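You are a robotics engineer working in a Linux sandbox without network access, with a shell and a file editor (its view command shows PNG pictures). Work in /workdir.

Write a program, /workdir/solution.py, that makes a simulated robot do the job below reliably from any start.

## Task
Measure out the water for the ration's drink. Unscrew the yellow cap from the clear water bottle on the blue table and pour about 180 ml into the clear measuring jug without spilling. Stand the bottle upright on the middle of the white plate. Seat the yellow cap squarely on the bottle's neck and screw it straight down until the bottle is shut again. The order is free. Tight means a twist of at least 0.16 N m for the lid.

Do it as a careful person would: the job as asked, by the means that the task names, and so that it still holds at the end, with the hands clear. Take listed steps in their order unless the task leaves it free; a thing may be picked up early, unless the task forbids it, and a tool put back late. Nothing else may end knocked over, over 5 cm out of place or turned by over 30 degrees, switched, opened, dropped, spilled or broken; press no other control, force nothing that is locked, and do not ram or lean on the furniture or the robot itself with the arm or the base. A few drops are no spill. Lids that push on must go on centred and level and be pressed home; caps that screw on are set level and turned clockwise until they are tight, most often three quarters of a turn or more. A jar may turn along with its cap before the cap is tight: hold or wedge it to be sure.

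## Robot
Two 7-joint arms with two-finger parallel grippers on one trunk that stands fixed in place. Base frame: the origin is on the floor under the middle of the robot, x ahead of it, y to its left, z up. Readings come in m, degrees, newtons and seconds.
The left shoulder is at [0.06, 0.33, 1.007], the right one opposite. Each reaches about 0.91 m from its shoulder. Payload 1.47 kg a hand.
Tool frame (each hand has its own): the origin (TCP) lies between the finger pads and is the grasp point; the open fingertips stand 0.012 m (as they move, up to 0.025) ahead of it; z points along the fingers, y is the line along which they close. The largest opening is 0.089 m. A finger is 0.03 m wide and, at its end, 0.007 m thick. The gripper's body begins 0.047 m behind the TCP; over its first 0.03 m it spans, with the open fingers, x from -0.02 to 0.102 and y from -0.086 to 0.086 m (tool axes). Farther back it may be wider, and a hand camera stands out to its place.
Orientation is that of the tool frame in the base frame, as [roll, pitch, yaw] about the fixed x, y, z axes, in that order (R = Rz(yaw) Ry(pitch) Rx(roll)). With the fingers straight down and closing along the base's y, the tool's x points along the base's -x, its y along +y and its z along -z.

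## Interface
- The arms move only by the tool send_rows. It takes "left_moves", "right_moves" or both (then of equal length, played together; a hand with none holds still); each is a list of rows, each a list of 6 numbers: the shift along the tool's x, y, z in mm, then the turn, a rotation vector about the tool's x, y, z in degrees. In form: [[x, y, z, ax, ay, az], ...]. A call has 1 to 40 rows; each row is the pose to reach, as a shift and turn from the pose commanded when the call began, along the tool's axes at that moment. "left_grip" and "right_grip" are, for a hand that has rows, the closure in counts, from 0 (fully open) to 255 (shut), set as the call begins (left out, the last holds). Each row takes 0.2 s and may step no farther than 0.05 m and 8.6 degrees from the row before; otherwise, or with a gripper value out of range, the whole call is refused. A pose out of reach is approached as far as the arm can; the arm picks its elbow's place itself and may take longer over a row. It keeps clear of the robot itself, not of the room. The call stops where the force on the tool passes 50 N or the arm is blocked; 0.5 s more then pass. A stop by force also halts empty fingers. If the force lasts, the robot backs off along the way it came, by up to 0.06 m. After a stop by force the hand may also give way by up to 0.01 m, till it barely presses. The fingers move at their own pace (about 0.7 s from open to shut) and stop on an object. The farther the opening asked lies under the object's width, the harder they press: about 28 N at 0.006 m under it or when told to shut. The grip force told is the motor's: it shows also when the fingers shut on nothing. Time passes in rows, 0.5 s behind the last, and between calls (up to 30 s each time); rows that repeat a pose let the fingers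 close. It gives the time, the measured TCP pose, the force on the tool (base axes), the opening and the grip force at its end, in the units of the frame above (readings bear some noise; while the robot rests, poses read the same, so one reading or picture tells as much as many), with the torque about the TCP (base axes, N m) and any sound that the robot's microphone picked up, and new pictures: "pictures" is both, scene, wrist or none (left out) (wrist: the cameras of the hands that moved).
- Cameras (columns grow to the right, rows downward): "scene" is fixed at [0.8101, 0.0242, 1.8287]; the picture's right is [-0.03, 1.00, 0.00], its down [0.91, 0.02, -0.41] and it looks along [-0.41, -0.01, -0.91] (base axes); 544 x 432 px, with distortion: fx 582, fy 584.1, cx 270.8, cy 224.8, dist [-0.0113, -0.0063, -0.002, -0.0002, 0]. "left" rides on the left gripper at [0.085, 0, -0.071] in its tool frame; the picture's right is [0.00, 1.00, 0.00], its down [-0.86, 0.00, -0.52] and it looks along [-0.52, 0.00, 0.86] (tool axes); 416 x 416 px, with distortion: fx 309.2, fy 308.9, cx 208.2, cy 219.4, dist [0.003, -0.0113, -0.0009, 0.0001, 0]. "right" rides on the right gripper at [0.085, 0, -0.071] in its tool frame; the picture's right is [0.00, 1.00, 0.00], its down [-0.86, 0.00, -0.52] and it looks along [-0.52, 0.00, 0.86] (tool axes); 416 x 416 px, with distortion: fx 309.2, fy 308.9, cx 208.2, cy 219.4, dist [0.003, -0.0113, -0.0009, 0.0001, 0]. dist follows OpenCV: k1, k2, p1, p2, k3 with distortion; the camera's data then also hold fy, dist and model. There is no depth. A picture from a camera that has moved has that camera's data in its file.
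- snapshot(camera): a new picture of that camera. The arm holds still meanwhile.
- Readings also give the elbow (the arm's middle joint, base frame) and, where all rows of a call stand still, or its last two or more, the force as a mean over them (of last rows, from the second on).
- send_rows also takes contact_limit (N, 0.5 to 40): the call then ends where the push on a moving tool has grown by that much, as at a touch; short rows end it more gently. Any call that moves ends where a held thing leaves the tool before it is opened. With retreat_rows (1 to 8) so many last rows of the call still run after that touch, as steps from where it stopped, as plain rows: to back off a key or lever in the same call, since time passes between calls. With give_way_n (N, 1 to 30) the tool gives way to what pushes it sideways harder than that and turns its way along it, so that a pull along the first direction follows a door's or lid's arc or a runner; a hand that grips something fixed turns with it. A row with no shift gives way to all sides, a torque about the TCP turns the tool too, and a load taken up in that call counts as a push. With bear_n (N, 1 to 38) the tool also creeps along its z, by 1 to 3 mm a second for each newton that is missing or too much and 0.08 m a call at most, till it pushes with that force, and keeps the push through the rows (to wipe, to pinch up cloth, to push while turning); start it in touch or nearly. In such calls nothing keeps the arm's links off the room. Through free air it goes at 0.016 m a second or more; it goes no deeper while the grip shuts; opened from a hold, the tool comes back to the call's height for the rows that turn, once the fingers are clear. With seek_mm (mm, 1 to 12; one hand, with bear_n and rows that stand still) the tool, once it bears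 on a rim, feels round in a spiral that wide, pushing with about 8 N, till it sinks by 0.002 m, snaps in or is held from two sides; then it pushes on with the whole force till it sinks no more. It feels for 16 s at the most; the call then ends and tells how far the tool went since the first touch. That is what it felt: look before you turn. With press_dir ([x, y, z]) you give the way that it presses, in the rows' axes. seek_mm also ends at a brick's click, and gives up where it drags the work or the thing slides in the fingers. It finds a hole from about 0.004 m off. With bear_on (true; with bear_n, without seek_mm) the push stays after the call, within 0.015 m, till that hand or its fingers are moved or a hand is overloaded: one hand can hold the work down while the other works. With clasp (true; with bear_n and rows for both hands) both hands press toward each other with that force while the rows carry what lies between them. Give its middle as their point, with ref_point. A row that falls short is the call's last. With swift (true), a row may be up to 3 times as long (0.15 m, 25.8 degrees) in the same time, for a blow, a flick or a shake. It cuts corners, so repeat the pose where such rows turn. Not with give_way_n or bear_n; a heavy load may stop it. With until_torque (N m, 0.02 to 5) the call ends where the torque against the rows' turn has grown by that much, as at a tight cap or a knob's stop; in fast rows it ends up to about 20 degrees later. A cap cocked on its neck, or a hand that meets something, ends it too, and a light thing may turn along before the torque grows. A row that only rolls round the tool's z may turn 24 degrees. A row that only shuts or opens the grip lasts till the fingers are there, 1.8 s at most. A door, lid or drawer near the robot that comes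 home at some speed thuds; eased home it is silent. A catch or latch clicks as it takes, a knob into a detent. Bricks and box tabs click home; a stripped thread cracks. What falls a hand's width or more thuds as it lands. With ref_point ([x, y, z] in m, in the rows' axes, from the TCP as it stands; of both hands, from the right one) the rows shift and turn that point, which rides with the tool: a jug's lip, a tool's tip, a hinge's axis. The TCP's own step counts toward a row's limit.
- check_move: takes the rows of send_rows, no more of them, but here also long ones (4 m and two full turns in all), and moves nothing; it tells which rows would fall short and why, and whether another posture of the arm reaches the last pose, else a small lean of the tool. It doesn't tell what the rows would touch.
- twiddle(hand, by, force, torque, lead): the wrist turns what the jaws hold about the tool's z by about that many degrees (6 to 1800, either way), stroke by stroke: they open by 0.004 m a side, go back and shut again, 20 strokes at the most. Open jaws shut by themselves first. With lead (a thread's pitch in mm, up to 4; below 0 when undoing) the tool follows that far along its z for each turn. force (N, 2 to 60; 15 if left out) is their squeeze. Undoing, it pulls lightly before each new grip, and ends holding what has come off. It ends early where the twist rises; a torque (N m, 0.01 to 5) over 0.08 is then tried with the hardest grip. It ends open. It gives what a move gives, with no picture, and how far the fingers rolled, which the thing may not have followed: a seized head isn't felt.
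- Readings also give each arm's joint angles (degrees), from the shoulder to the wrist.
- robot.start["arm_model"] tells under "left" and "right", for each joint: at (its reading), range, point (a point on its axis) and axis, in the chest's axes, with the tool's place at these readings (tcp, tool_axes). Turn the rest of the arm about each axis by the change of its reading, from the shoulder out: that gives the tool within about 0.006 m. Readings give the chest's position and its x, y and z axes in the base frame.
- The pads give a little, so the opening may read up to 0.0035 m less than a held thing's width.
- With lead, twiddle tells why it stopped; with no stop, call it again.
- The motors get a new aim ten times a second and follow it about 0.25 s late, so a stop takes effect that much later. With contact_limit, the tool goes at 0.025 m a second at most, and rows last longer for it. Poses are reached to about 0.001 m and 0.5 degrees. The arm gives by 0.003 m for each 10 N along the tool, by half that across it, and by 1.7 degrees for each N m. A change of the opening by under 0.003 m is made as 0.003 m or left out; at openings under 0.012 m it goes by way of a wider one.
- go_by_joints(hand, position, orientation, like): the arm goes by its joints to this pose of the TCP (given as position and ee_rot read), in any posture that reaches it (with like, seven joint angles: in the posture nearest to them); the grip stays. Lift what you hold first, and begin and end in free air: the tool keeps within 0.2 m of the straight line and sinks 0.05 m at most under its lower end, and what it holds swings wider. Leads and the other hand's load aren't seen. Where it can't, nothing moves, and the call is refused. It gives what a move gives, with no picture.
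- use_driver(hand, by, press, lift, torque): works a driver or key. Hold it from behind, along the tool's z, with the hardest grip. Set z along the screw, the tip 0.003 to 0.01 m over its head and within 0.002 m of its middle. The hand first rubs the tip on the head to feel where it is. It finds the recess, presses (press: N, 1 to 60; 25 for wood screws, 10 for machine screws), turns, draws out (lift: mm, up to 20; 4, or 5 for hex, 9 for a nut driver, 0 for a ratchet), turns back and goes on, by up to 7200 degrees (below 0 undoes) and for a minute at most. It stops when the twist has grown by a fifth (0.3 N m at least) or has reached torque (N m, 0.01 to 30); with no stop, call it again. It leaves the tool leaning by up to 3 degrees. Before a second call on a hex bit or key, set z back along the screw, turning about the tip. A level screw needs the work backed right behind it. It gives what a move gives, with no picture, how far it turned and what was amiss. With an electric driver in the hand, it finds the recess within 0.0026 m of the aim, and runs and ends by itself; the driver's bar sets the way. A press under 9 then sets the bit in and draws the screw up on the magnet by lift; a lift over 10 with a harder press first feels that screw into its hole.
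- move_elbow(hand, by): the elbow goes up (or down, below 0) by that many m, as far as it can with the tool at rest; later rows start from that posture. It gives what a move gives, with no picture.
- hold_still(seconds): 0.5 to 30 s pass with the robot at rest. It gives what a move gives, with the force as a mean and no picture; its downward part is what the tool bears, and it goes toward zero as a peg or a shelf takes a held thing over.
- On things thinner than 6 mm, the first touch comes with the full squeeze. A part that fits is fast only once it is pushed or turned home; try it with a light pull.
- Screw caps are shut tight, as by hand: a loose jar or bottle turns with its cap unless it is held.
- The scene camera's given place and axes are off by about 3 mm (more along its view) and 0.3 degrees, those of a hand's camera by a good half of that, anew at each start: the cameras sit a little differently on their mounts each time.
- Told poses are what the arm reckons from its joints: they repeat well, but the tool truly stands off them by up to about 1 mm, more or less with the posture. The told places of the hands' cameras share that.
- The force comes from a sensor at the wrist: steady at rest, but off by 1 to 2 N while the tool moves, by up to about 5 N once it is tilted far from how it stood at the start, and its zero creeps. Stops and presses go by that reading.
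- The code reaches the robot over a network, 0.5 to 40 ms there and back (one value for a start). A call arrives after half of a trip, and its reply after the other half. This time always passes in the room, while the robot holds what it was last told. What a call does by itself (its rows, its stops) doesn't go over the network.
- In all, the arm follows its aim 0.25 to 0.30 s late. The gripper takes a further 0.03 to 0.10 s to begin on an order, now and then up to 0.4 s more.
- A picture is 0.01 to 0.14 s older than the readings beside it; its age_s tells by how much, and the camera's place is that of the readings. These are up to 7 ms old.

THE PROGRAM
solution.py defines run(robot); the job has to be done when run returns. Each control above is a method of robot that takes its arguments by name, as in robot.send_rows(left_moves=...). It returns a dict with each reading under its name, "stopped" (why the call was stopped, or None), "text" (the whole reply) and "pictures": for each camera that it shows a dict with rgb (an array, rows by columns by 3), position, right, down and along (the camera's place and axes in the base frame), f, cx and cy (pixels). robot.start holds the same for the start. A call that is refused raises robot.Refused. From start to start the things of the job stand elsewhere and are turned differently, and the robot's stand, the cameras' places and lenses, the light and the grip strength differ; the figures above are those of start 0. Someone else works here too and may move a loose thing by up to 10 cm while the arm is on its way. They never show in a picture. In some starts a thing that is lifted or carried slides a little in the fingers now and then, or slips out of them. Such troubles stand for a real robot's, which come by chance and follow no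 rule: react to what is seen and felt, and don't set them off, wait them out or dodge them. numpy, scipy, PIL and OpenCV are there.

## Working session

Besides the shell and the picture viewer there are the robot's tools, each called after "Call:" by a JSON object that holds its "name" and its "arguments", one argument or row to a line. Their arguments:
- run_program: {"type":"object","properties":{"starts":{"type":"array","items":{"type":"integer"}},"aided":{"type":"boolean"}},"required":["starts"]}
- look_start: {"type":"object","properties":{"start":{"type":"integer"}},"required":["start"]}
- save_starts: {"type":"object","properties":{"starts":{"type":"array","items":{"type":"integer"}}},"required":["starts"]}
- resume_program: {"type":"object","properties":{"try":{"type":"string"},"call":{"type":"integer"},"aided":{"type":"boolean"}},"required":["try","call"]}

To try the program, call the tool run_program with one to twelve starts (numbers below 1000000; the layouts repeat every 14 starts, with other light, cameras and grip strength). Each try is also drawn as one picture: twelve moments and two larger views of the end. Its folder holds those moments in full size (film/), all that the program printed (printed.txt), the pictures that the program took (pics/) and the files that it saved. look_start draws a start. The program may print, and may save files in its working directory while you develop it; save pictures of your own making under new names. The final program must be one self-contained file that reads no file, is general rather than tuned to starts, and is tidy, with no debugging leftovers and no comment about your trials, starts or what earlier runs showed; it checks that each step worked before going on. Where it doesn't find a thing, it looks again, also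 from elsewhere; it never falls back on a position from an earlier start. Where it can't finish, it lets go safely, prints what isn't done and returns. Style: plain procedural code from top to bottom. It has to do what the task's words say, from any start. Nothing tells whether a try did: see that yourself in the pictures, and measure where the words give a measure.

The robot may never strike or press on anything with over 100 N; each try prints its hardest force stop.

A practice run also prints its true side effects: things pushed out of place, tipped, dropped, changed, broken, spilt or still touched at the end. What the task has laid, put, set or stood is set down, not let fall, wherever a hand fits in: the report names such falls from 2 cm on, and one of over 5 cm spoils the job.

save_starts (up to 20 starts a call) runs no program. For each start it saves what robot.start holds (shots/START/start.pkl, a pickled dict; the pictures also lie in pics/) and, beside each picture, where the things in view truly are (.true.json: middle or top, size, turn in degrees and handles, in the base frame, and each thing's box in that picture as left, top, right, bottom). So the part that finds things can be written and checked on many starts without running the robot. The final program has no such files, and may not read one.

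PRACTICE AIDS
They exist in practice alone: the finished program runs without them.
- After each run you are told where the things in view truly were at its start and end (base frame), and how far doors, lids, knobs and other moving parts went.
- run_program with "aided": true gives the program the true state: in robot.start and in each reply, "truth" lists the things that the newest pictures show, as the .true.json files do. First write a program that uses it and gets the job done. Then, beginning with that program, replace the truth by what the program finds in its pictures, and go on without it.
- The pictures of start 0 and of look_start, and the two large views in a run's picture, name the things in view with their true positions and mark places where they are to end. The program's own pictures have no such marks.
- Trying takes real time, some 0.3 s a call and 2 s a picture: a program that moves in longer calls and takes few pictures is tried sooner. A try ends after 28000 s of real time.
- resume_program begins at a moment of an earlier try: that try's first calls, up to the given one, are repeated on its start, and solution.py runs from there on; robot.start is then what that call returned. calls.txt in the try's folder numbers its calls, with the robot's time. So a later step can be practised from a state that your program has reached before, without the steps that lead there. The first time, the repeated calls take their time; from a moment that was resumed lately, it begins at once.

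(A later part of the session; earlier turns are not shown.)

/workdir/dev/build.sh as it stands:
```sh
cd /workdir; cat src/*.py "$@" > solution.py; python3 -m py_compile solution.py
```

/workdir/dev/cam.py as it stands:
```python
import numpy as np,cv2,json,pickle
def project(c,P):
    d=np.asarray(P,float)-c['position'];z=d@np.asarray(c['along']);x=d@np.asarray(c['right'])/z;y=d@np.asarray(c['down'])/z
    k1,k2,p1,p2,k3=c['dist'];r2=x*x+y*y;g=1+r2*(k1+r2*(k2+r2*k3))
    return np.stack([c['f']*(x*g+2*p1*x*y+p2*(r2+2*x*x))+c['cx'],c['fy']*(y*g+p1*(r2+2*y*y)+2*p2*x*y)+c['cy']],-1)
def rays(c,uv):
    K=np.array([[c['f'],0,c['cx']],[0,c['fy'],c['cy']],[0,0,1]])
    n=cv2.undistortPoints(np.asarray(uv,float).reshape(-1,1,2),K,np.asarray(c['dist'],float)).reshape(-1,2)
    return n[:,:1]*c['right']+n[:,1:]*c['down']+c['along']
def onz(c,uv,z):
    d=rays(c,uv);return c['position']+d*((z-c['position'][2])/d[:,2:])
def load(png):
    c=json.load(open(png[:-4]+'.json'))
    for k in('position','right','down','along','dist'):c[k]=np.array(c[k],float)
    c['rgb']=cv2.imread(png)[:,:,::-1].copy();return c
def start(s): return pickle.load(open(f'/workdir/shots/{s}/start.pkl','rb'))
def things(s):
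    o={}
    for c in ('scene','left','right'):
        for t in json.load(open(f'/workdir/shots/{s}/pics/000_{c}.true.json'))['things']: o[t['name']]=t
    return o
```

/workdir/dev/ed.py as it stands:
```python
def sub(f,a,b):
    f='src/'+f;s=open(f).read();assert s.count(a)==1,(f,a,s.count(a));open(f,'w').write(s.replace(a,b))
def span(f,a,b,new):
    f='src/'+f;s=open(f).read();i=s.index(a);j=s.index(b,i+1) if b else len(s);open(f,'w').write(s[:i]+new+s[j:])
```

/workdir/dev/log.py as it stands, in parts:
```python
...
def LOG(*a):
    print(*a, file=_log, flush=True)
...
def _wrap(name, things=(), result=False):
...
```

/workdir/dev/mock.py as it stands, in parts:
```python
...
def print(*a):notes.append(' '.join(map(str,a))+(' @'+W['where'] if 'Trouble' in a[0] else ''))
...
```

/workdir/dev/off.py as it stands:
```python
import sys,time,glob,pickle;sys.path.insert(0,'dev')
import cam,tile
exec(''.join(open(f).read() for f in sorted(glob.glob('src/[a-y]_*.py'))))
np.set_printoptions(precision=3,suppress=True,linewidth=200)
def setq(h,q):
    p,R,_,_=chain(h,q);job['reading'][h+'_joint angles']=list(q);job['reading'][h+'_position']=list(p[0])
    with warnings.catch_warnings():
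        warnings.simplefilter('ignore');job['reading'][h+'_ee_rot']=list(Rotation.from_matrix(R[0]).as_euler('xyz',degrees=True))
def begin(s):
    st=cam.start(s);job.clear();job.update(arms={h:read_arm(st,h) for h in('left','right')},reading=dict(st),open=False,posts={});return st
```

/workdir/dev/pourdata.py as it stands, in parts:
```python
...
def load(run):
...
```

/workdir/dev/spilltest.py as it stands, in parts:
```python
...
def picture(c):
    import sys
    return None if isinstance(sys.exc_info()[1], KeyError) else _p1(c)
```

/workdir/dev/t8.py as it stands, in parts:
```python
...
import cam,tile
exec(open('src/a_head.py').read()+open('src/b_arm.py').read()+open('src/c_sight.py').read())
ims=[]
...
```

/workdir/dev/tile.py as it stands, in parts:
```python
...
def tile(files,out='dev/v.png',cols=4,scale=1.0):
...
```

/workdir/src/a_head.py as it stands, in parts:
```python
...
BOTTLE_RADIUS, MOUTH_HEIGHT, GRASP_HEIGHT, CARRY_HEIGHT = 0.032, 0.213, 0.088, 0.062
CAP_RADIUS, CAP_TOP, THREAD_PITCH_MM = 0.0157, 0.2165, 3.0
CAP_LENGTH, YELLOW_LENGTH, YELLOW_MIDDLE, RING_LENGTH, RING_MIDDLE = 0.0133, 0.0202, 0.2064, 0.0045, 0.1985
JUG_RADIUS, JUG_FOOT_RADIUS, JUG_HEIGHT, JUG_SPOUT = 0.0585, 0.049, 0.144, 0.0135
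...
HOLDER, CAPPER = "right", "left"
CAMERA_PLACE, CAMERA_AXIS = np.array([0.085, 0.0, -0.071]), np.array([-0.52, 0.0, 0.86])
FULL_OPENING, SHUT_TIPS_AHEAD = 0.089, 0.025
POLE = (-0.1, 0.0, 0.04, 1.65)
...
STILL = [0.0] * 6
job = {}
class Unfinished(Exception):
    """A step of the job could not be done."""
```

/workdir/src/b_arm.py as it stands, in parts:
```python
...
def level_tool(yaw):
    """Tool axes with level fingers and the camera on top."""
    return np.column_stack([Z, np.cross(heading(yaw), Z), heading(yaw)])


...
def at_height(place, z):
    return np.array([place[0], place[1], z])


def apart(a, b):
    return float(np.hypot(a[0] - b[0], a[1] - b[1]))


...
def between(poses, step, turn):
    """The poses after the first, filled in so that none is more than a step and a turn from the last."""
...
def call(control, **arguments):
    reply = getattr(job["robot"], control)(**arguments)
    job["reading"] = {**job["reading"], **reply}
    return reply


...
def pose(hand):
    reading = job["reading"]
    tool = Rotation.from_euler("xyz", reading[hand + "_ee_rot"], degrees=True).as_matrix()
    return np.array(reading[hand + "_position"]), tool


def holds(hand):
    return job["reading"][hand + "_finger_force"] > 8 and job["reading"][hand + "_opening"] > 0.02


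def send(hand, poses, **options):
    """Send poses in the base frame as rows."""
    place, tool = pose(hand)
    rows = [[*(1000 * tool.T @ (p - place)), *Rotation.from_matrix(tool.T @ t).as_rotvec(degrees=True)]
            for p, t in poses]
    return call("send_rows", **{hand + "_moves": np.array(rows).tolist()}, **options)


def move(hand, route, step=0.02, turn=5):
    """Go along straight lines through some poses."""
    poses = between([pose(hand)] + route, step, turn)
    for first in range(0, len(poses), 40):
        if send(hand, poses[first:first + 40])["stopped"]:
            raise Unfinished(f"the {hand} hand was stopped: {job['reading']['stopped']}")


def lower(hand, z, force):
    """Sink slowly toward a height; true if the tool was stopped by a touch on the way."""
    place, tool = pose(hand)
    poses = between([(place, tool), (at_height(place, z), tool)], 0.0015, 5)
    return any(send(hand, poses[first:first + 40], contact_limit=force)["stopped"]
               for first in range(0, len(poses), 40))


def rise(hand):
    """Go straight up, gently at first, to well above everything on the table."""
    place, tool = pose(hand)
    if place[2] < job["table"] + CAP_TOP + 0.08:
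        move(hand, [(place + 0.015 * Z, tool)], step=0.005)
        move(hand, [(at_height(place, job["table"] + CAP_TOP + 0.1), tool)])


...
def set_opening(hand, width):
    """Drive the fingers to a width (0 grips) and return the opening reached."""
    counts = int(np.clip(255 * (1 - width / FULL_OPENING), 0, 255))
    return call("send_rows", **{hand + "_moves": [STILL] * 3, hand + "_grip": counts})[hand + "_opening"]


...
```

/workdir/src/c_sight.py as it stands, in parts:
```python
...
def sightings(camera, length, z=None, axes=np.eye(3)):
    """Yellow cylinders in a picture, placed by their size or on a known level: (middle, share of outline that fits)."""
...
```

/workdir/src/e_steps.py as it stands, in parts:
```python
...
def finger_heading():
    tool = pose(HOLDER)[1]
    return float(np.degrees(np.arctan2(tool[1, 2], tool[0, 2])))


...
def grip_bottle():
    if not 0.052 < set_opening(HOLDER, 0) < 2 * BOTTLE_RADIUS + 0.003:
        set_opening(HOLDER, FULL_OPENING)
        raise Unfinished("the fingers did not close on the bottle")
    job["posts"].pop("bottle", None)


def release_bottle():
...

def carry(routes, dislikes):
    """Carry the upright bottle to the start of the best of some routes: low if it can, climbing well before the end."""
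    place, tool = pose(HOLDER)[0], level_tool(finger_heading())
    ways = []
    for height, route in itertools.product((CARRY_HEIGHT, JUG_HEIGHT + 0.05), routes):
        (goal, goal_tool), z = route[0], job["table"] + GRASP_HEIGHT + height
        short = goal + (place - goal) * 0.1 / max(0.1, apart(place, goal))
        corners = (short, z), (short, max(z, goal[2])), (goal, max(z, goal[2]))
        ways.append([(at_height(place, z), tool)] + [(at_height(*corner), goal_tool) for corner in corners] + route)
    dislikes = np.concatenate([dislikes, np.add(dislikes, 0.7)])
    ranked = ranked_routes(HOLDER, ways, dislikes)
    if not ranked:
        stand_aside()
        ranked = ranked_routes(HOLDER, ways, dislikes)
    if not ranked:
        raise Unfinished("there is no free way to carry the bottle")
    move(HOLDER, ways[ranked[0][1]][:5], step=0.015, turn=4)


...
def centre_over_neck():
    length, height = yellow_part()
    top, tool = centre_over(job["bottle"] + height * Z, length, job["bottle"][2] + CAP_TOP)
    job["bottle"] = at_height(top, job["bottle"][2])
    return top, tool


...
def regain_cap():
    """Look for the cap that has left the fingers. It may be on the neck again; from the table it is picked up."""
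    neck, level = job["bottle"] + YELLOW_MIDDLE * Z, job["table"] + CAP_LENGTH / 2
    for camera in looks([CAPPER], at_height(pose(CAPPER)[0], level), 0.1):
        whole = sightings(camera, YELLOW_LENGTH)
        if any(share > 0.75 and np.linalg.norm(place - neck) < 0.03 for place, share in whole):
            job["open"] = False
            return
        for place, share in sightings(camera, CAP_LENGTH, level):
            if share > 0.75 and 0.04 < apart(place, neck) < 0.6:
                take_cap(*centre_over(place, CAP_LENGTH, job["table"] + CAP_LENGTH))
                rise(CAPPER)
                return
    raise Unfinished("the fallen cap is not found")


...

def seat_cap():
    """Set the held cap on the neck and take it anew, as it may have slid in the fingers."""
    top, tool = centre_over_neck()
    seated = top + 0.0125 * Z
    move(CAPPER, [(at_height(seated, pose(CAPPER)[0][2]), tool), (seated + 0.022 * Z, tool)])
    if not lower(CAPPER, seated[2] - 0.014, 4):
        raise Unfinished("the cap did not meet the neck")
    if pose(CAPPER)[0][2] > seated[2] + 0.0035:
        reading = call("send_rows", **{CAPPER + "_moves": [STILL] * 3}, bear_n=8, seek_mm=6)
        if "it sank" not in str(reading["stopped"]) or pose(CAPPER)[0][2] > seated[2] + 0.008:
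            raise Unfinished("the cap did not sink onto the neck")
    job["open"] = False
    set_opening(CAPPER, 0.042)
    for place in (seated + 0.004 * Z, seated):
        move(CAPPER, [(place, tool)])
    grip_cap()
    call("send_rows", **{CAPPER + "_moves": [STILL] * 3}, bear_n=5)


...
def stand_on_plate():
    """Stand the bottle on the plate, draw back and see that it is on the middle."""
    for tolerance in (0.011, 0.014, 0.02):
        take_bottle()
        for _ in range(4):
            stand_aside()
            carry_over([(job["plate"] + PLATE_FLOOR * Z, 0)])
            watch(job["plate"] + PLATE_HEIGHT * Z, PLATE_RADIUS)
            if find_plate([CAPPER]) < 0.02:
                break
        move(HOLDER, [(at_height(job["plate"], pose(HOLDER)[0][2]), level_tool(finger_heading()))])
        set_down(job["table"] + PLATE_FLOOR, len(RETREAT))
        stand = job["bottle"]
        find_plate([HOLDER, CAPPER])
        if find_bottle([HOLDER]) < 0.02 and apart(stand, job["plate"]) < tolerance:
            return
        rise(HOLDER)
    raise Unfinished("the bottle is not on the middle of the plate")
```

```bash
cd /workdir && cp -r src dev/src_bak3 && python3 - <<'E'
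exec(open('dev/ed.py').read())
span('b_arm.py','def lower(hand, z, force):','def rise(hand):','''def touches(hand, place, tool, force, step):
    """Go slowly toward a pose; true if the tool was stopped by a touch on the way."""
    poses = between([pose(hand), (place, tool)], step, 4)
    return any(send(hand, poses[first:first + 40], contact_limit=force)["stopped"]
               for first in range(0, len(poses), 40))


def lower(hand, z, force):
    place, tool = pose(hand)
    return touches(hand, at_height(place, z), tool, force, 0.0015)


''')
sub('e_steps.py','''    job["posts"].pop("bottle", None)
''','''    job["posts"].pop("bottle", None)
    job["carry height"] = CARRY_HEIGHT
''')
sub('e_steps.py','''def carry(routes, dislikes):''','''def carry_straight(place, tool):
    """Take the bottle to a pose. Low down the hand feels its way, and goes higher if the bottle slides to the table."""
    for _ in range(2):
        place = at_height(place, max(place[2], job["table"] + GRASP_HEIGHT + job["carry height"]))
        if place[2] > min(pose(HOLDER)[0][2] + 0.01, job["table"] + GRASP_HEIGHT + JUG_HEIGHT):
            move(HOLDER, [(place, tool)], step=0.015, turn=4)
            return
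        if not touches(HOLDER, place, tool, 6, 0.015):
            return
        if not holds(HOLDER):
            raise Unfinished("the bottle slipped out of the fingers")
        job["carry height"] = pose(HOLDER)[0][2] + CARRY_HEIGHT - job["table"] - GRASP_HEIGHT
        move(HOLDER, [(pose(HOLDER)[0] + CARRY_HEIGHT * Z, level_tool(finger_heading()))], step=0.01)
    raise Unfinished("something is in the bottle's way")


def carry(routes, dislikes):''')
sub('e_steps.py','''    move(HOLDER, ways[ranked[0][1]][:5], step=0.015, turn=4)
''','''    for place, tool in ways[ranked[0][1]][:5]:
        carry_straight(place, tool)
''')
span('e_steps.py','def seat_cap():','''    job["open"] = False
    set_opening(CAPPER, 0.042)''','''def cap_creep():
    """How far the held cap is seen to have crept up between the fingers."""
    camera, (place, tool) = picture(CAPPER), pose(CAPPER)
    ways = [tool.T @ (middle - camera["position"]) for middle, _ in sightings(camera, CAP_LENGTH)
            if np.linalg.norm(middle - place) < 0.04]
    return max([0] + [CAP_AHEAD - CAMERA_PLACE[2] + CAMERA_PLACE[0] * way[2] / way[0] for way in ways])


def seat_cap():
    """Set the held cap on the neck and take it anew, as it may have slid in the fingers."""
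    top, tool = centre_over_neck()
    seated = top + 0.0125 * Z
    expected = seated[2] - cap_creep()
    move(CAPPER, [(at_height(seated, pose(CAPPER)[0][2]), tool), (seated + 0.022 * Z, tool)])
    if not lower(CAPPER, expected - 0.014, 4):
        raise Unfinished("the cap did not meet the neck")
    touch = pose(CAPPER)[0][2]
    if touch > expected + 0.0035:
        reading = call("send_rows", **{CAPPER + "_moves": [STILL] * 3}, bear_n=8, seek_mm=6)
        allowed = 0.01 if "it sank" in str(reading["stopped"]) else 0.005
        if pose(CAPPER)[0][2] > max(touch - 0.004, expected + allowed):
            raise Unfinished("the cap did not sink onto the neck")
''')
sub('a_head.py','CAP_RADIUS, CAP_TOP, THREAD_PITCH_MM = 0.0157, 0.2165, 3.0','CAP_RADIUS, CAP_TOP, THREAD_PITCH_MM = 0.0157, 0.2165, 3.0')
sub('a_head.py','FULL_OPENING, SHUT_TIPS_AHEAD = 0.089, 0.025','FULL_OPENING, SHUT_TIPS_AHEAD, CAP_AHEAD = 0.089, 0.025, 0.0172')
E
cat dev/ed.py; sed -n '/^def cap_creep/,/^def shut_bottle/p' src/e_steps.py; sed -n '/^def touches/,/^def rise/p' src/b_arm.py; awk 'length>120' src/*.py
python3 - <<'E'
import pickle,numpy as np
o=pickle.load(open('/workdir/dev/t30.pkl','rb'))
runs={}
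for p,r in o: runs[p.split('/')[1]]=r
e=[]
for k,r in runs.items():
    m=np.array(r[1:4])+np.array(r[4:7]); way=m-np.array([85,0,-71]); z=-71-85*way[2]/way[0]
    e.append((z-r[6], max(0,17.2-z)-(16-r[6])))
print(np.percentile(e,[0,5,25,50,75,95,100],axis=0).round(1))
E
```

```text
def sub(f,a,b):
    f='src/'+f;s=open(f).read();assert s.count(a)==1,(f,a,s.count(a));open(f,'w').write(s.replace(a,b))
def span(f,a,b,new):
    f='src/'+f;s=open(f).read();i=s.index(a);j=s.index(b,i+1) if b else len(s);open(f,'w').write(s[:i]+new+s[j:])
def cap_creep():
    """How far the held cap is seen to have crept up between the fingers."""
    camera, (place, tool) = picture(CAPPER), pose(CAPPER)
    ways = [tool.T @ (middle - camera["position"]) for middle, _ in sightings(camera, CAP_LENGTH)
            if np.linalg.norm(middle - place) < 0.04]
    return max([0] + [CAP_AHEAD - CAMERA_PLACE[2] + CAMERA_PLACE[0] * way[2] / way[0] for way in ways])


def seat_cap():
    """Set the held cap on the neck and take it anew, as it may have slid in the fingers."""
    top, tool = centre_over_neck()
    seated = top + 0.0125 * Z
    expected = seated[2] - cap_creep()
    move(CAPPER, [(at_height(seated, pose(CAPPER)[0][2]), tool), (seated + 0.022 * Z, tool)])
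    if not lower(CAPPER, expected - 0.014, 4):
        raise Unfinished("the cap did not meet the neck")
    touch = pose(CAPPER)[0][2]
    if touch > expected + 0.0035:
        reading = call("send_rows", **{CAPPER + "_moves": [STILL] * 3}, bear_n=8, seek_mm=6)
        allowed = 0.01 if "it sank" in str(reading["stopped"]) else 0.005
        if pose(CAPPER)[0][2] > max(touch - 0.004, expected + allowed):
            raise Unfinished("the cap did not sink onto the neck")
    job["open"] = False
    set_opening(CAPPER, 0.042)
    for place in (seated + 0.004 * Z, seated):
        move(CAPPER, [(place, tool)])
    grip_cap()
    call("send_rows", **{CAPPER + "_moves": [STILL] * 3}, bear_n=5)


def shut_bottle():
def touches(hand, place, tool, force, step):
    """Go slowly toward a pose; true if the tool was stopped by a touch on the way."""
    poses = between([pose(hand), (place, tool)], step, 4)
    return any(send(hand, poses[first:first + 40], contact_limit=force)["stopped"]
               for first in range(0, len(poses), 40))


def lower(hand, z, force):
    place, tool = pose(hand)
    return touches(hand, at_height(place, z), tool, force, 0.0015)


def rise(hand):
[[-4.3 -4.3]
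 [-1.4 -1.7]
 [-0.1  0.1]
 [ 0.7  0.7]
 [ 2.5  1.3]
 [ 5.   2.6]
 [ 6.4  5.5]]
```

```bash
cd /workdir && python3 - <<'E'
exec(open('dev/ed.py').read())
sub('e_steps.py','''        move(HOLDER, [(at_height(job["plate"], pose(HOLDER)[0][2]), level_tool(finger_heading()))])
''','''        carry_straight(at_height(job["plate"], pose(HOLDER)[0][2]), level_tool(finger_heading()))
''')
E
cat > dev/drag.py <<'E'

# ======== the bottle slides to the table in low carries (development only)
_cs0 = carry_straight; _left = [4]; _done = set()
def _peek(tag):
    r = call("snapshot", camera="scene")
    for t in r["truth"]:
        if t["name"] == "water bottle": LOG("   PEEK", tag, t["centre"], "tilt", t["tilt"], "open", job["reading"]["right_opening"], "tcp", job["reading"]["right_position"], "ch", round(job["carry height"], 3))
def carry_straight(place, tool):
    p = pose(HOLDER)[0]; phase = (job["open"], "full weight" in job)
    inject = phase not in _done and apart(p, place) > 0.04 and abs(p[2] - place[2]) < 0.01 and p[2] < job["table"] + 0.16
    if inject:
        _done.add(phase); set_opening(HOLDER, 0.07); set_opening(HOLDER, 0); _peek("dropped")
        LOG("   way in tool", np.round(pose(HOLDER)[1].T @ (place - p), 3))
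    _cs0(place, tool)
    if inject: _peek("after")
_rb0 = set_down
def set_down(z, n):
    _rb0(z, n); _peek("set down")
E
sh dev/build.sh dev/log.py dev/drag.py
```

```text
(no output)
```

Call:
{"name": "run_program", "arguments": {
  "starts": [1011,1014,1013],
  "aided": true
}}

```text
start 1011: the program ran to its end; ended at 457 s after 267 calls; force stops 0; side effects: none; picture: runs/047_start1011/film.png
truly, at the start (base frame, m): water bottle middle [0.729, -0.121, 0.856], turned 125.0 degrees; measuring jug middle [0.431, 0.252, 0.822], turned -119.0 degrees; side plate middle [0.787, -0.319, 0.76], turned -21.0 degrees
truly, at the end (base frame, m): water bottle middle [0.596, 0.039, 0.856], turned 139.0 degrees; measuring jug middle [0.431, 0.252, 0.822], turned -119.0 degrees; side plate middle [0.787, -0.319, 0.76], turned -21.0 degrees; lid middle [0.544, 0.137, 0.756], turned 153.0 degrees; dial middle [0.587, 0.375, 0.798], turned to 0.0 degrees (shut 0.0, open 355.0); pouch stand middle [0.743, 0.261, 0.8], turned 135.0 degrees; kitchen timer middle [0.587, 0.375, 0.767], turned -45.0 degrees; kitchen scale tare button middle [0.668, 0.427, 0.769], slid to -0.0 (shut 0.0, open 0.002)
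truly, parts that move: dial turns from 0 (shut) to 355 (open) degrees: 0 at the start, 0 to 0 on the way, 0 at the end; kitchen scale tare button slides from 0 (shut) to 2 (open) mm: -0 at the start, -0 to -0 on the way, -0 at the end
By the bottle's weight, the jug holds 179 ml.
Trouble: the cap did not sink onto the neck.
Trouble: the cap did not sink onto the neck.
Trouble: the cap did not sink onto the neck.
Not done: screwing the cap on, standing the bottle on the plate.
calls 267 time 457.4

start 1014: the program ran to its end; ended at 423 s after 255 calls; force stops 0; side effects: none; picture: runs/047_start1014/film.png
truly, at the start (base frame, m): water bottle middle [0.402, -0.421, 0.856], turned 132.0 degrees; measuring jug middle [0.513, -0.041, 0.822], turned -38.0 degrees; side plate middle [0.319, -0.669, 0.76], turned 138.0 degrees; lid middle [0.402, -0.421, 0.96], turned 132.0 degrees
truly, at the end (base frame, m): water bottle middle [0.322, -0.661, 0.863], turned 111.0 degrees; measuring jug middle [0.513, -0.041, 0.822], turned -38.0 degrees; side plate middle [0.319, -0.669, 0.76], turned 138.0 degrees; lid middle [0.322, -0.661, 0.966], turned -11.0 degrees
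truly, parts that move: dial turns from 0 (shut) to 355 (open) degrees: 0 at the start, 0 to 0 on the way, 0 at the end; kitchen scale tare button slides from 0 (shut) to 2 (open) mm: -0 at the start, -0 to -0 on the way, -0 at the end
By the bottle's weight, the jug holds 173 ml.
The water is measured out, and the shut bottle stands on the plate.
calls 255 time 422.7

start 1013: the program ran to its end; ended at 512 s after 335 calls; force stops 0; side effects: water bottle tipped; picture: runs/047_start1013/film.png
truly, at the start (base frame, m): water bottle middle [0.559, -0.066, 0.856], turned 42.0 degrees; measuring jug middle [0.504, 0.232, 0.822], turned -165.0 degrees; side plate middle [0.842, -0.325, 0.76], turned 17.0 degrees; lid middle [0.559, -0.066, 0.96], turned 42.0 degrees
truly, at the end (base frame, m): water bottle middle [0.528, 0.074, 0.781], turned 10.0 degrees; measuring jug middle [0.504, 0.233, 0.822], turned -165.0 degrees; side plate middle [0.842, -0.325, 0.76], turned 17.0 degrees
truly, parts that move: dial turns from 0 (shut) to 355 (open) degrees: 0 at the start, 0 to 0 on the way, 0 at the end
By the bottle's weight, the jug holds 187 ml.
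Trouble: the bottle was not set down.
Trouble: the bottle is no longer seen standing.
Trouble: the bottle is no longer seen standing.
Not done: standing the bottle on the plate.
calls 335 time 511.7
```

```bash
cd /workdir && grep -vE "^(find_jug|watch|feel_cap)" runs/047_start1011/log.txt | cut -c1-250
```

```text
    ~ true water bottle at [ 729. -121.  856.    0.] call 1
survey 0 bottle err [-4.1  2.3  1.1] jug err [2.4 1.5 1.1] plate err [-4.1  2.3  1.1]
    ~ true lid at [ 729. -121.  960.    0.] call 14
find_bottle 13 bottle err [ 2.8 -0.8 -1.5] 1.00 -
find_bottle 17 bottle err [ 0.7 -3.  -0.3] 1.00 -
find_bottle 21 bottle err [ 2.1 -1.3 -0.9] 1.00
find_bottle 23 bottle err [ 2.4 -1.  -1.2] 0.94
close_in 13-26 t 23.6 True L [  22  -14  -10   94   -2  101 -152] R [  41   57  -41  106  154   85 -140]
take_bottle 6-26 t 23.6 
    ~ true water bottle inhand [-42.  -1.   6.   2.] call 30
    ~ true lid at [ 737. -118.  961.    2.] call 30
   PEEK dropped [0.734, -0.117, 0.857] tilt 2 open 0.0601 tcp [0.7307, -0.1222, 0.8992] ch 0.062
   way in tool [ 0.    -0.105  0.004]
   call 31 send_rows right t 30.1 STOP stopped in row 2 (right hand): touch  [0.7259, -0.1172, 0.8992] [-0.6, 0.9, 1.3] [-0.03, -0.09, 0.02] 0.0601 None
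    ~ true lid at [ 660.  -43. 1023.    0.] call 34
   PEEK after [0.659, -0.043, 0.919] tilt 0 open 0.0601 tcp [0.656, -0.0488, 0.9616] ch 0.124
carry 26-37 t 42.6  L [  22  -14  -10   94   -2  101 -152] R [  64   28  -47  126  139   78 -143]
   call 39 send_rows right t 52.7 STOP stopped in row 5 (right hand): touch  [0.584, 0.0217, 0.8993] [0.2, 0.7, -0.4] [-0.09, -0.1, 0.05] 0.0595 None
set_down 37-41 t 57.2 
    ~ true water bottle at [587.  28. 856.   0.] call 42
    ~ true lid at [587.  28. 960.   0.] call 42
   PEEK set down [0.587, 0.028, 0.856] tilt 0 open 0.0887 tcp [0.5529, -0.0414, 0.8981] ch 0.124
find_bottle 42 bottle err [ 2.4  0.3 -1.1] 1.00
find_bottle 44 bottle err [ 2.2 -0.7 -1.3] 0.96
close_in 42-47 t 62.3 True L [  22  -14  -10   94   -2  101 -152] R [  56   48  -37  121  150   90 -149]
stand_for_work 6-47 t 62.3 
    ~ true water bottle inhand [19.  0.  0.  0.] call 51
centre_over_neck 47 bottle err [ 0.1 -0.2 -1.3] 0.98 0.96
   call 56 send_rows left t 77.6 STOP stopped in row 13 (left hand): touch  [0.5885, 0.0271, 0.9909] [0.1, 0.2, 0.8] [0.0, 0.03, -0.01] 0.0 None
   call 61 twiddle left t 112.6 STOP it has come off its thread and is still held  [0.5888, 0.0273, 0.9851] [0.2, 0.2, 0.2] [-0.01, 0.03, -0.02] 0.0313 -321.0
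open_bottle 6-63 t 115.3  L [ 50  33 -33  60  17  92 161] R [  56   48  -37  121  150   90 -149]
take_bottle 63-63 t 115.3 
stand_for_work 63-63 t 115.3 
open_bottle 63-63 t 115.3  L [ 50  33 -33  60  17  92 161] R [  56   48  -37  121  150   90 -149]
weigh_bottle 63-93 t 148.7 295.2769
    ~ true lid inhand [ 1. -1. 17.  0.] call 108
carry 108-113 t 176.7  L [  44  -35   -4   97  -14  110 -130] R [  90   13  -31  124  146   54 -150]
    ~ true water bottle inhand [15.  0. -3.  1.] call 114
find_mouth 118 from jug [-22.  -4.   0.] -
bring_to_jug 93-118 t 182.2 
pour 118-146 t 214.6 296.4747
take_bottle 146-146 t 214.6 
carry 146-151 t 228.8  L [  44  -35   -4   97  -14  110 -130] R [  48   47  -40  109  125   99 -139]
   call 152 send_rows right t 235.6 STOP stopped in row 32 (right hand): touch  [0.5921, 0.0311, 0.8571] [0.1, 0.3, 0.4] [-0.23, -0.04, 0.04] 0.0583 None
set_down 151-154 t 239.7 
    ~ true water bottle at [592.  31. 856.   0.] call 155
   PEEK set down [0.592, 0.031, 0.856] tilt 0 open 0.0887 tcp [0.5845, -0.0388, 0.8991] ch 0.062
find_bottle 155 bottle err [ 1.7 -4.3 -0.6] 1.00
find_bottle 157 bottle err [ 2.4 -1.9 -0.6] 0.88/1.00
close_in 155-160 t 244.5 True L [  44  -35   -4   97  -14  110 -130] R [  45   56  -38  105  129  102 -143]
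stand_for_work 146-160 t 244.5 
open_bottle 146-160 t 244.5  L [  44  -35   -4   97  -14  110 -130] R [  45   56  -38  105  129  102 -143]
weigh_bottle 160-190 t 277.8 117.5671
  PRINT 190 By the bottle's weight, the jug holds 179 ml.
measure_out 63-190 t 277.8 
take_bottle 190-190 t 277.8 
stand_for_work 190-190 t 277.8 
open_bottle 190-190 t 277.8  L [  44  -35   -4   97  -14  110 -130] R [  45   56  -37  105  128  101 -143]
    ~ true water bottle inhand [19.  0.  3.  0.] call 196
centre_over_neck 190 bottle err [-0.2  0.6 -0.6] 1.00/0.41 0.89
   call 201 send_rows left t 296.2 STOP stopped in row 18 (left hand): touch  [0.5956, 0.0366, 0.9798] [-0.7, -0.1, 0.9] [-0.07, 0.08, -0.03] 0.0313 None
  PRINT 202 Trouble: the cap did not sink onto the neck.
recover 202-208 t 321.3 
take_bottle 208-208 t 321.3 
stand_for_work 208-208 t 321.3 
open_bottle 208-208 t 321.3  L [ 10 -19 -28  89  -9 108 100] R [  45   55  -36  104  128  100 -143]
    ~ true lid inhand [ 1.  1. 13.  1.] call 214
centre_over_neck 208 bottle err [ 0.1  1.  -0.6] 0.65 1.00 1.00/0.41
   call 219 send_rows left t 340.1 STOP stopped in row 20 (left hand): touch  [0.5956, 0.0377, 0.9758] [-0.2, -0.2, 0.6] [0.01, 0.04, -0.02] 0.0307 None
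  PRINT 220 Trouble: the cap did not sink onto the neck.
recover 220-226 t 366.8 
take_bottle 226-226 t 366.8 
stand_for_work 226-226 t 366.8 
open_bottle 226-226 t 366.8  L [  6 -18 -26  89  -8 108 -81] R [  44   55  -36  104  128  100 -143]
    ~ true lid inhand [ 1. -1.  8.  1.] call 230
centre_over_neck 226 bottle err [ 0.3  2.1 -0.6] 0.96 1.00/0.41 1.00
   call 235 send_rows left t 384.5 STOP stopped in row 23 (left hand): touch  [0.596, 0.0384, 0.9714] [0.2, -0.2, 0.7] [-0.09, 0.05, -0.03] 0.0307 None
  PRINT 236 Trouble: the cap did not sink onto the neck.
recover 236-240 t 407.7 
carry 240-245 t 414.1  L [ 16 -17 -12  90  -4 107 124] R [  55   37  -36  121  143   80 -147]
   call 247 send_rows right t 424.0 STOP stopped in row 4 (right hand): touch  [0.5956, 0.0393, 0.8384] [1.1, 0.4, 0.2] [-0.1, -0.12, 0.07] 0.0589 None
set_down 245-249 t 429.3 
    ~ true water bottle at [596.  39. 856.   0.] call 250
    ~ true lid inhand [0. 0. 5. 1.] call 250
   PEEK set down [0.596, 0.039, 0.856] tilt 0 open 0.0887 tcp [0.5314, -0.0961, 0.9097] ch 0.062
   call 264 send_rows left t 451.3 STOP stopped in row 12 (left hand): touch  [0.5437, 0.1414, 0.7753] [0.3, -0.2, 0.5] [0.02, 0.02, -0.02] 0.0304 None
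  PRINT 267 Not done: screwing the cap on, standing the bottle on the plate.
  PRINT 267 calls 267 time 457.4
```

```bash
cd /workdir && grep -vE "^(find_jug|watch|feel_cap)" runs/047_start1013/log.txt | cut -c1-220; echo; grep -E "PEEK|way in|STOP|true" runs/047_start1014/log.txt | cut -c1-200
```

```text
    ~ true water bottle at [559. -66. 856.   0.] call 1
    ~ true lid at [559. -66. 960.   0.] call 1
survey 0 bottle err [-1.1  2.5  2.7] jug err [1.9 1.  2.7] plate err [ 1.9 -2.5  2.7]
find_bottle 13 bottle err [-2.4 -2.2  2.5] 1.00 -
find_bottle 17 bottle err [-2.3 -2.6  2.2] 1.00 -
find_bottle 21 bottle err [-2.  -1.1  2.3] 0.98
find_bottle 23 bottle err [-1.4 -1.2  2.3] 0.98
close_in 13-26 t 24.0 True L [  29    2  -18   77    1  103 -153] R [  42   49  -41  122  123  109 -151]
take_bottle 6-26 t 24.0 
carry 26-31 t 31.1  L [  29    2  -18   77    1  103 -153] R [  56   26  -43  140  138   87 -154]
   call 33 send_rows right t 40.9 STOP stopped in row 4 (right hand): touch  [0.5384, -0.0428, 0.8409] [-2.8, 0.6, -2.8] [0.32, -0.2, -0.42] 0.0603 None
set_down 31-35 t 45.0 
    ~ true water bottle at [539. -41. 856.   0.] call 36
    ~ true lid at [539. -41. 960.   0.] call 36
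   PEEK set down [0.539, -0.041, 0.856] tilt 0 open 0.0888 tcp [0.5041, -0.105, 0.902] ch 0.062
find_bottle 36 bottle err [-1.9 -0.2  2.3] 0.98
find_bottle 38 bottle err [-1.9 -1.   2.4] 0.94
close_in 36-41 t 49.7 True L [  29    2  -18   77    1  103 -153] R [  54   40  -38  137  145   96 -156]
stand_for_work 6-41 t 49.7 
    ~ true water bottle inhand [16.  1.  2. -0.] call 45
centre_over_neck 41 bottle err [0.4 0.5 2.4] 0.98 0.90
   call 50 send_rows left t 66.0 STOP stopped in row 16 (left hand): touch  [0.5395, -0.0387, 0.991] [0.2, 0.4, 0.7] [-0.01, 0.07, 0.02] 0.0 None
   call 55 twiddle left t 102.8 STOP it has come off its thread and is still held  [0.5376, -0.0389, 0.9848] [0.4, 0.1, -0.4] [-0.02, 0.07, 0.0] 0.0309 -311.0
open_bottle 6-57 t 105.6  L [ 56  31 -30  62  14  91 161] R [  53   40  -38  137  145   96 -156]
take_bottle 57-57 t 105.6 
stand_for_work 57-57 t 105.6 
open_bottle 57-57 t 105.6  L [ 56  31 -30  62  14  91 161] R [  53   40  -38  137  145   96 -156]
weigh_bottle 57-87 t 137.7 252.8033
    ~ true water bottle inhand [17. -0. -1.  0.] call 92
    ~ true lid inhand [-1. -0. 16. -0.] call 92
    ~ true water bottle inhand [-42.  -0.   2.   0.] call 96
   PEEK dropped [0.54, -0.035, 0.857] tilt 0 open 0.0579 tcp [0.5395, -0.0369, 0.8995] ch 0.062
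   way in tool [ 0.    -0.087  0.046]
   call 97 send_rows right t 152.6 STOP stopped in row 15 (right hand): touch  [0.5057, 0.0159, 0.8998] [0.3, 0.6, -1.7] [0.26, 0.13, 0.11] 0.0579 None
   PEEK after [0.485, 0.047, 0.919] tilt 0 open 0.0579 tcp [0.4865, 0.0458, 0.9622] ch 0.124
carry 92-103 t 160.8  L [ 12   4 -30  60  17 116  94] R [  46   51  -34   73   98  127 -123]
find_mouth 107 from jug [-68.  -9.   7.] -
take_bottle 108-108 t 170.9 
carry 108-113 t 181.9  L [ 12   4 -30  60  17 116  94] R [  46   34  -46  118  108  106 -140]
   call 115 send_rows right t 191.7 STOP stopped in row 4 (right hand): touch  [0.5431, -0.035, 0.9008] [-1.1, 0.6, -2.3] [0.34, 0.05, -0.14] 0.0576 None
set_down 113-117 t 196.1 
    ~ true water bottle at [545. -33. 856.   0.] call 118
   PEEK set down [0.545, -0.033, 0.856] tilt 0 open 0.0888 tcp [0.5441, -0.1049, 0.899] ch 0.124
find_bottle 118 bottle err [-1.4 -4.5 -0.5] 1.00
find_bottle 120 bottle err [-1.3 -3.2 -0.5] 1.00
close_in 118-123 t 200.7 True L [ 12   4 -30  60  17 116  94] R [  39   53  -39  112  115  112 -150]
stand_for_work 108-123 t 200.7 
    ~ true water bottle inhand [20. -0.  4. -0.] call 126
carry 126-131 t 214.6  L [ 11   5 -30  59  17 116  93] R [  45   50  -32   73   96  126 -123]
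find_mouth 135 from jug [-12.  -2.   5.] -
bring_to_jug 87-135 t 219.7 
pour 135-163 t 251.3 254.0938
take_bottle 163-163 t 251.3 
carry 163-168 t 264.6  L [ 11   5 -30  59  17 116  93] R [  42   43  -42  116  111  109 -145]
   call 170 send_rows right t 274.2 STOP stopped in row 3 (right hand): touch  [0.544, -0.0371, 0.8396] [-1.3, 0.5, -1.7] [0.3, -0.02, -0.17] 0.0588 None
set_down 168-172 t 278.1 
    ~ true water bottle at [544. -36. 856.   0.] call 173
   PEEK set down [0.544, -0.036, 0.856] tilt 0 open 0.0888 tcp [0.5455, -0.1074, 0.8989] ch 0.062
find_bottle 173 bottle err [-2.  -3.6 -0.5] 1.00
find_bottle 175 bottle err [-1.7 -3.5 -0.5] 1.00
close_in 173-178 t 282.6 True L [ 11   5 -30  59  17 116  93] R [  39   52  -39  113  114  111 -150]
stand_for_work 163-178 t 282.6 
open_bottle 163-178 t 282.6  L [ 11   5 -30  59  17 116  93] R [  39   52  -39  113  114  111 -150]
weigh_bottle 178-208 t 315.4 67.2783
  PRINT 208 By the bottle's weight, the jug holds 187 ml.
measure_out 57-208 t 315.4 
take_bottle 208-208 t 315.4 
stand_for_work 208-208 t 315.4 
open_bottle 208-208 t 315.4  L [ 11   5 -30  59  17 116  93] R [  39   52  -38  113  114  110 -150]
    ~ true water bottle inhand [20. -0.  4. -0.] call 212
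centre_over_neck 208 bottle err [ 0.8  0.6 -0.5] 1.00/0.54 1.00/0.54
   call 217 send_rows left t 329.0 STOP stopped in row 14 (left hand): touch  [0.5428, -0.0299, 0.9864] [-0.1, 0.0, 0.6] [0.01, 0.06, -0.01] 0.0309 None
   call 218 send_rows left t 336.2 STOP stopped in row 3 (left hand): it sank and bears again, or is held from two sides; the commanded pose is now the measured one  [0.5404, -0.0309, 0.9798] [1.2, 0.1, 0.5] [-0.02, 0.04
seat_cap 208-223 t 341.4 
   call 224 twiddle left t 368.1 STOP the twist at the wrist rose to the torque asked for  [0.5414, -0.0304, 0.9755] [0.1, 0.1, -0.3] [0.0, 0.04, 0.0] 0.0465 220.0
   call 229 send_rows left t 376.4 STOP stopped in row 13 (left hand): touch  [0.5421, -0.0302, 0.9912] [0.2, 0.1, 0.6] [0.0, 0.08, -0.01] 0.0 None
shut_bottle 208-236 t 384.6 
take_bottle 236-236 t 384.6 
    ~ true water bottle at [528.  74. 781.  90.] call 242
    ~ true lid at [510. 175. 780.  90.] call 242
   PEEK dropped [0.528, 0.074, 0.781] tilt 90 open 0.0 tcp [0.5426, -0.0292, 0.8988] ch 0.062
   way in tool [ 0.     0.227 -0.231]
   PEEK after [0.528, 0.074, 0.781] tilt 90 open 0.0 tcp [0.7728, -0.2569, 0.8992] ch 0.062
carry 238-247 t 412.0  L [  18  -17  -13   90   -4  107 -116] R [  21   58  -41   88  150   72 -130]
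find_plate 259 plate err [ 1.4 -0.2 -0.5] 0.42/0.96 0.83
  PRINT 263 Trouble: the bottle was not set down.
recover 263-269 t 448.7 
  PRINT 288 Trouble: the bottle is no longer seen standing.
recover 288-292 t 468.3 
  PRINT 331 Trouble: the bottle is no longer seen standing.
recover 331-335 t 511.7 
  PRINT 335 Not done: standing the bottle on the plate.
  PRINT 335 calls 335 time 511.7

    ~ true water bottle at [ 402. -421.  856.    0.] call 1
    ~ true lid at [ 402. -421.  960.    0.] call 1
    ~ true water bottle inhand [-42.   1.   8.   1.] call 36
    ~ true lid at [ 409. -413.  960.    1.] call 36
   PEEK dropped [0.41, -0.415, 0.857] tilt 1 open 0.0592 tcp [0.4048, -0.4212, 0.8991] ch 0.062
   way in tool [-0.    -0.097  0.048]
   call 37 send_rows right t 37.5 STOP stopped in row 2 (right hand): touch  [0.4012, -0.4149, 0.8999] [-1.8, -1.2, 5.1] [0.02, 0.16, 0.04] 0.0584 None
    ~ true water bottle inhand [-46.   0.   9.  -0.] call 40
    ~ true lid at [ 353. -317. 1020.    0.] call 40
   PEEK after [0.353, -0.318, 0.916] tilt 0 open 0.0564 tcp [0.3513, -0.3265, 0.9619] ch 0.125
   call 44 send_rows right t 60.4 STOP stopped in row 40 (right hand): touch  [0.3031, -0.2388, 0.9026] [-0.4, -0.6, 0.1] [-0.05, -0.02, -0.02] 0.0564 None
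    ~ true water bottle at [ 303. -230.  856.    0.] call 47
    ~ true lid at [ 303. -230.  960.    0.] call 47
   PEEK set down [0.303, -0.23, 0.856] tilt 0 open 0.0888 tcp [0.2909, -0.3086, 0.8988] ch 0.125
    ~ true water bottle inhand [20.  0. -2. -0.] call 56
   call 61 send_rows left t 86.9 STOP stopped in row 12 (left hand): touch  [0.3042, -0.2305, 0.9909] [0.0, 0.6, 0.3] [-0.05, 0.01, 0.0] 0.0 None
   call 66 twiddle left t 122.9 STOP it has come off its thread and is still held  [0.3044, -0.2308, 0.985] [-0.1, 0.3, -0.1] [-0.05, -0.01, 0.0] 0.0312 -311.0
    ~ true lid inhand [1. 0. 9. 0.] call 113
   call 158 send_rows right t 246.6 STOP stopped in row 4 (right hand): touch  [0.3047, -0.2243, 0.8375] [0.2, -0.2, 0.3] [0.0, -0.01, 0.0] 0.0588 None
    ~ true water bottle at [ 307. -228.  856.    0.] call 161
    ~ true lid inhand [1. 0. 4. 0.] call 161
   PEEK set down [0.307, -0.228, 0.856] tilt 0 open 0.0888 tcp [0.3324, -0.2889, 0.8992] ch 0.062
    ~ true water bottle inhand [21. -0.  0. -0.] call 200
    ~ true lid inhand [ 2. -0.  1. -0.] call 200
   call 205 send_rows left t 306.4 STOP stopped in row 24 (left hand): touch  [0.307, -0.2242, 0.9709] [-0.3, 0.2, 0.7] [-0.04, -0.03, 0.01] 0.0308 None
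   call 206 send_rows left t 313.7 STOP stopped in row 3 (left hand): it sank and bears again, or is held from two sides; the commanded pose is now the measured one  [0.3041, -0.224, 0.9644] [0.9, 0.3
   call 212 twiddle left t 346.1 STOP the twist at the wrist rose to the torque asked for  [0.3053, -0.2239, 0.9769] [-0.2, 0.5, 0.0] [-0.07, -0.04, 0.0] 0.0464 253.0
   call 217 send_rows left t 354.4 STOP stopped in row 14 (left hand): touch  [0.3057, -0.2239, 0.991] [-0.9, 0.7, 0.7] [-0.05, -0.11, -0.01] 0.0 None
    ~ true water bottle inhand [-42.  -0.   4.  -0.] call 232
    ~ true lid at [ 306. -220.  960.    0.] call 232
   PEEK dropped [0.305, -0.221, 0.857] tilt 0 open 0.0588 tcp [0.3069, -0.2244, 0.8991] ch 0.062
   way in tool [ 0.001 -0.128 -0.315]
   call 233 send_rows right t 378.3 STOP stopped in row 6 (right hand): touch  [0.3071, -0.2989, 0.9004] [-0.1, -0.6, 0.0] [-0.02, -0.01, -0.02] 0.058 None
    ~ true lid at [ 314. -562. 1024.    1.] call 236
   PEEK after [0.316, -0.561, 0.92] tilt 1 open 0.058 tcp [0.3125, -0.5636, 0.9635] ch 0.125
    ~ true lid at [ 316. -662. 1023.    1.] call 248
   call 250 send_rows right t 416.8 STOP stopped in row 39 (right hand): touch  [0.3159, -0.6659, 0.9066] [-0.3, -0.7, 0.6] [-0.05, 0.03, 0.06] 0.058 None
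    ~ true water bottle at [ 322. -661.  863.    0.] call 253
    ~ true lid at [ 322. -661.  966.    0.] call 253
   PEEK set down [0.322, -0.661, 0.863] tilt 0 open 0.0888 tcp [0.197, -0.7578, 0.9153] ch 0.125
```

```bash
cd /workdir && cat > dev/t31.py <<'E'
exec(open('dev/off.py').read())
files=[]
for run in sys.argv[1:]:
    calls=pickle.load(open(run+'/calls.pkl','rb'))
    snaps=[(i,r) for i,(c,k,r) in enumerate(calls) if c=='snapshot' and k['camera']=='left']
    pics=[p for p in sorted(glob.glob(run+'/pics/*_left.png')) if '000_' not in p]
    for (i,r),p in zip(snaps,pics):
        rd={}
        for c,k,x in calls[:i+1]: rd.update(x)
        if not (rd.get('left_finger_force',0)>10 and 0.028<rd['left_opening']<0.034):continue
        t=[t for t in r.get('truth') or [] if t['name']=='lid']
        job['reading']=rd;P,R=pose('left');camera=cam.load(p)
        true=R.T@(np.array(t[0]['centre'])-P)
        picture=lambda c:camera
        print(p,i,(1000*true).round(1),round(1000*cap_creep(),1),[(round(s,2),(1000*R.T@(m-P)).round(1)) for m,s in sightings(camera,CAP_LENGTH) if np.linalg.norm(m-P)<0.05]);files.append(p)
tile.tile(files[-8:],cols=4,scale=0.9)
E
python3 dev/t31.py runs/047_start1011; python3 - <<'E'
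import pickle
c=pickle.load(open('/workdir/runs/047_start1011/calls.pkl','rb'))
for i in (201,219,235):
    print({k:v for k,v in c[i][2].items() if k in('stopped','left_position','left_contact_force','left_mean force','time_s') or 'went' in k or 'seek' in k or 'sank' in k}, [k for k in c[i][2] if not k.startswith(('left','right'))])
E
```

```text
runs/047_start1011/pics/128_left.png 107 [ 1.4 -1.1 16.5] 4.2 [(np.float64(0.54), array([10.6, -2.9,  4.2]))]
runs/047_start1011/pics/135_left.png 113 [ 0.5 -1.  16.7] 4.3 [(np.float64(0.54), array([10.6, -2.8,  4.2]))]
runs/047_start1011/pics/138_left.png 116 [ 0.5 -1.  16.7] 4.3 [(np.float64(0.54), array([10.5, -2.7,  4.3]))]
runs/047_start1011/pics/139_left.png 117 [ 0.5 -1.  16.7] 4.2 [(np.float64(0.54), array([10.5, -2.7,  4.3]))]
runs/047_start1011/pics/225_left.png 195 [ 1.1 -0.6 16.3] 2.7 [(np.float64(0.73), array([ 3.9, -1. , 11.8]))]
runs/047_start1011/pics/227_left.png 197 [ 0.1  0.6 16.5] 3.9 [(np.float64(0.62), array([ 0.8, -0.1, 13.4]))]
runs/047_start1011/pics/228_left.png 198 [ 0.1  0.6 16.5] 3.7 [(np.float64(0.65), array([ 0.3, -0.2, 14. ]))]
runs/047_start1011/pics/244_left.png 213 [ 0.6  0.8 13.1] 7.3 [(np.float64(0.98), array([-0.5,  0.1, 12. ]))]
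runs/047_start1011/pics/247_left.png 215 [ 0.6 -0.3 12.1] 7.5 [(np.float64(0.94), array([ 1.3, -0.8,  9.7]))]
runs/047_start1011/pics/248_left.png 216 [ 0.6 -0.3 12.1] 7.5 [(np.float64(0.96), array([ 1.7, -0.8,  9.2]))]
runs/047_start1011/pics/262_left.png 229 [ 1.  -0.7  7.7] 12.1 [(np.float64(0.96), array([ 1.7, -0.6,  5.6]))]
runs/047_start1011/pics/265_left.png 231 [-0.1  0.6  7.8] 11.7 [(np.float64(0.88), array([-1.1,  0.1,  7.1]))]
runs/047_start1011/pics/266_left.png 232 [-0.1  0.6  7.8] 11.7 [(np.float64(0.88), array([-1.1,  0.1,  7.1]))]
{'stopped': None, 'time_s': 313.3, 'left_position': [0.5995, 0.0396, 0.9802], 'left_contact_force': [-7.9, -4.5, 9.5], 'left_mean force': [-0.58, -0.29, 7.97], 'the left tool went since the first touch': [0.0039, 0.0033, 0.0004]} ['stopped', 'time_s', 'the left tool went since the first touch', 'chest position', 'chest axes', 'truth']
{'stopped': None, 'time_s': 357.2, 'left_position': [0.5998, 0.0406, 0.9762], 'left_contact_force': [-7.7, -4.2, 9.6], 'left_mean force': [-0.89, -0.42, 8.07], 'the left tool went since the first touch': [0.0036, 0.0033, 0.0003]} ['stopped', 'time_s', 'the left tool went since the first touch', 'chest position', 'chest axes', 'truth']
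{'stopped': None, 'time_s': 401.6, 'left_position': [0.5915, 0.0413, 0.9717], 'left_contact_force': [6.1, -3.7, 9.0], 'left_mean force': [0.09, -0.41, 7.92], 'the left tool went since the first touch': [-0.0047, 0.0029, 0.0001]} ['stopped', 'time_s', 'the left tool went since the first touch', 'chest position', 'chest axes', 'truth']
```

View /workdir/dev/v.png

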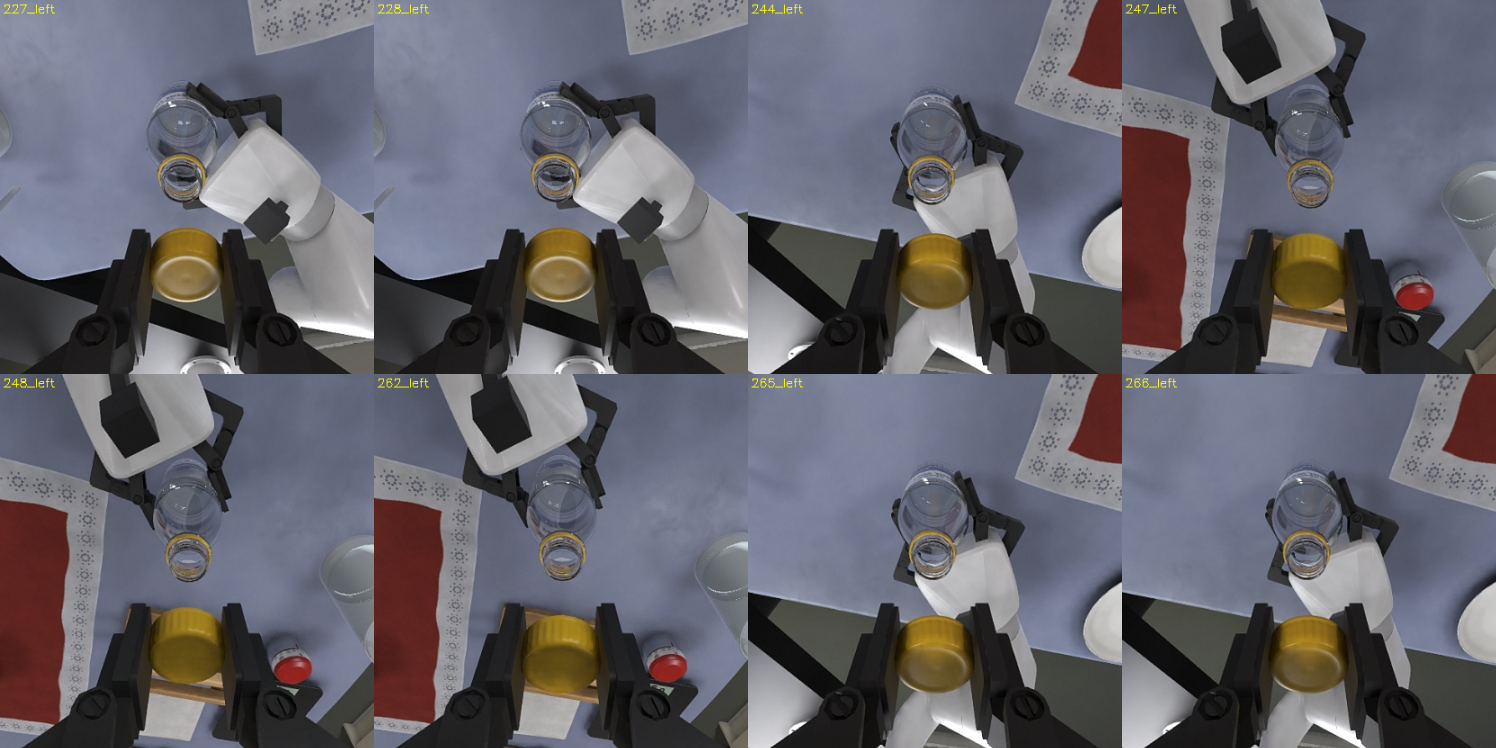

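```bash
cd /workdir && python3 - <<'E'
exec(open('dev/ed.py').read())
sub('e_steps.py','''        allowed = 0.01 if "it sank" in str(reading["stopped"]) else 0.005
        if pose(CAPPER)[0][2] > max(touch - 0.004, expected + allowed):
''','''        sank = "it sank" in str(reading["stopped"]) or pose(CAPPER)[0][2] < touch - 0.004
        held_by_neck = np.hypot(*reading[CAPPER + "_contact_force"][:2]) > 4
        if not (sank or held_by_neck) or pose(CAPPER)[0][2] > seated[2] + 0.008:
''')
E
cat >> dev/log.py <<'E'
_wrap("cap_creep")
E
sh dev/build.sh dev/log.py
```

```text
(no output)
```

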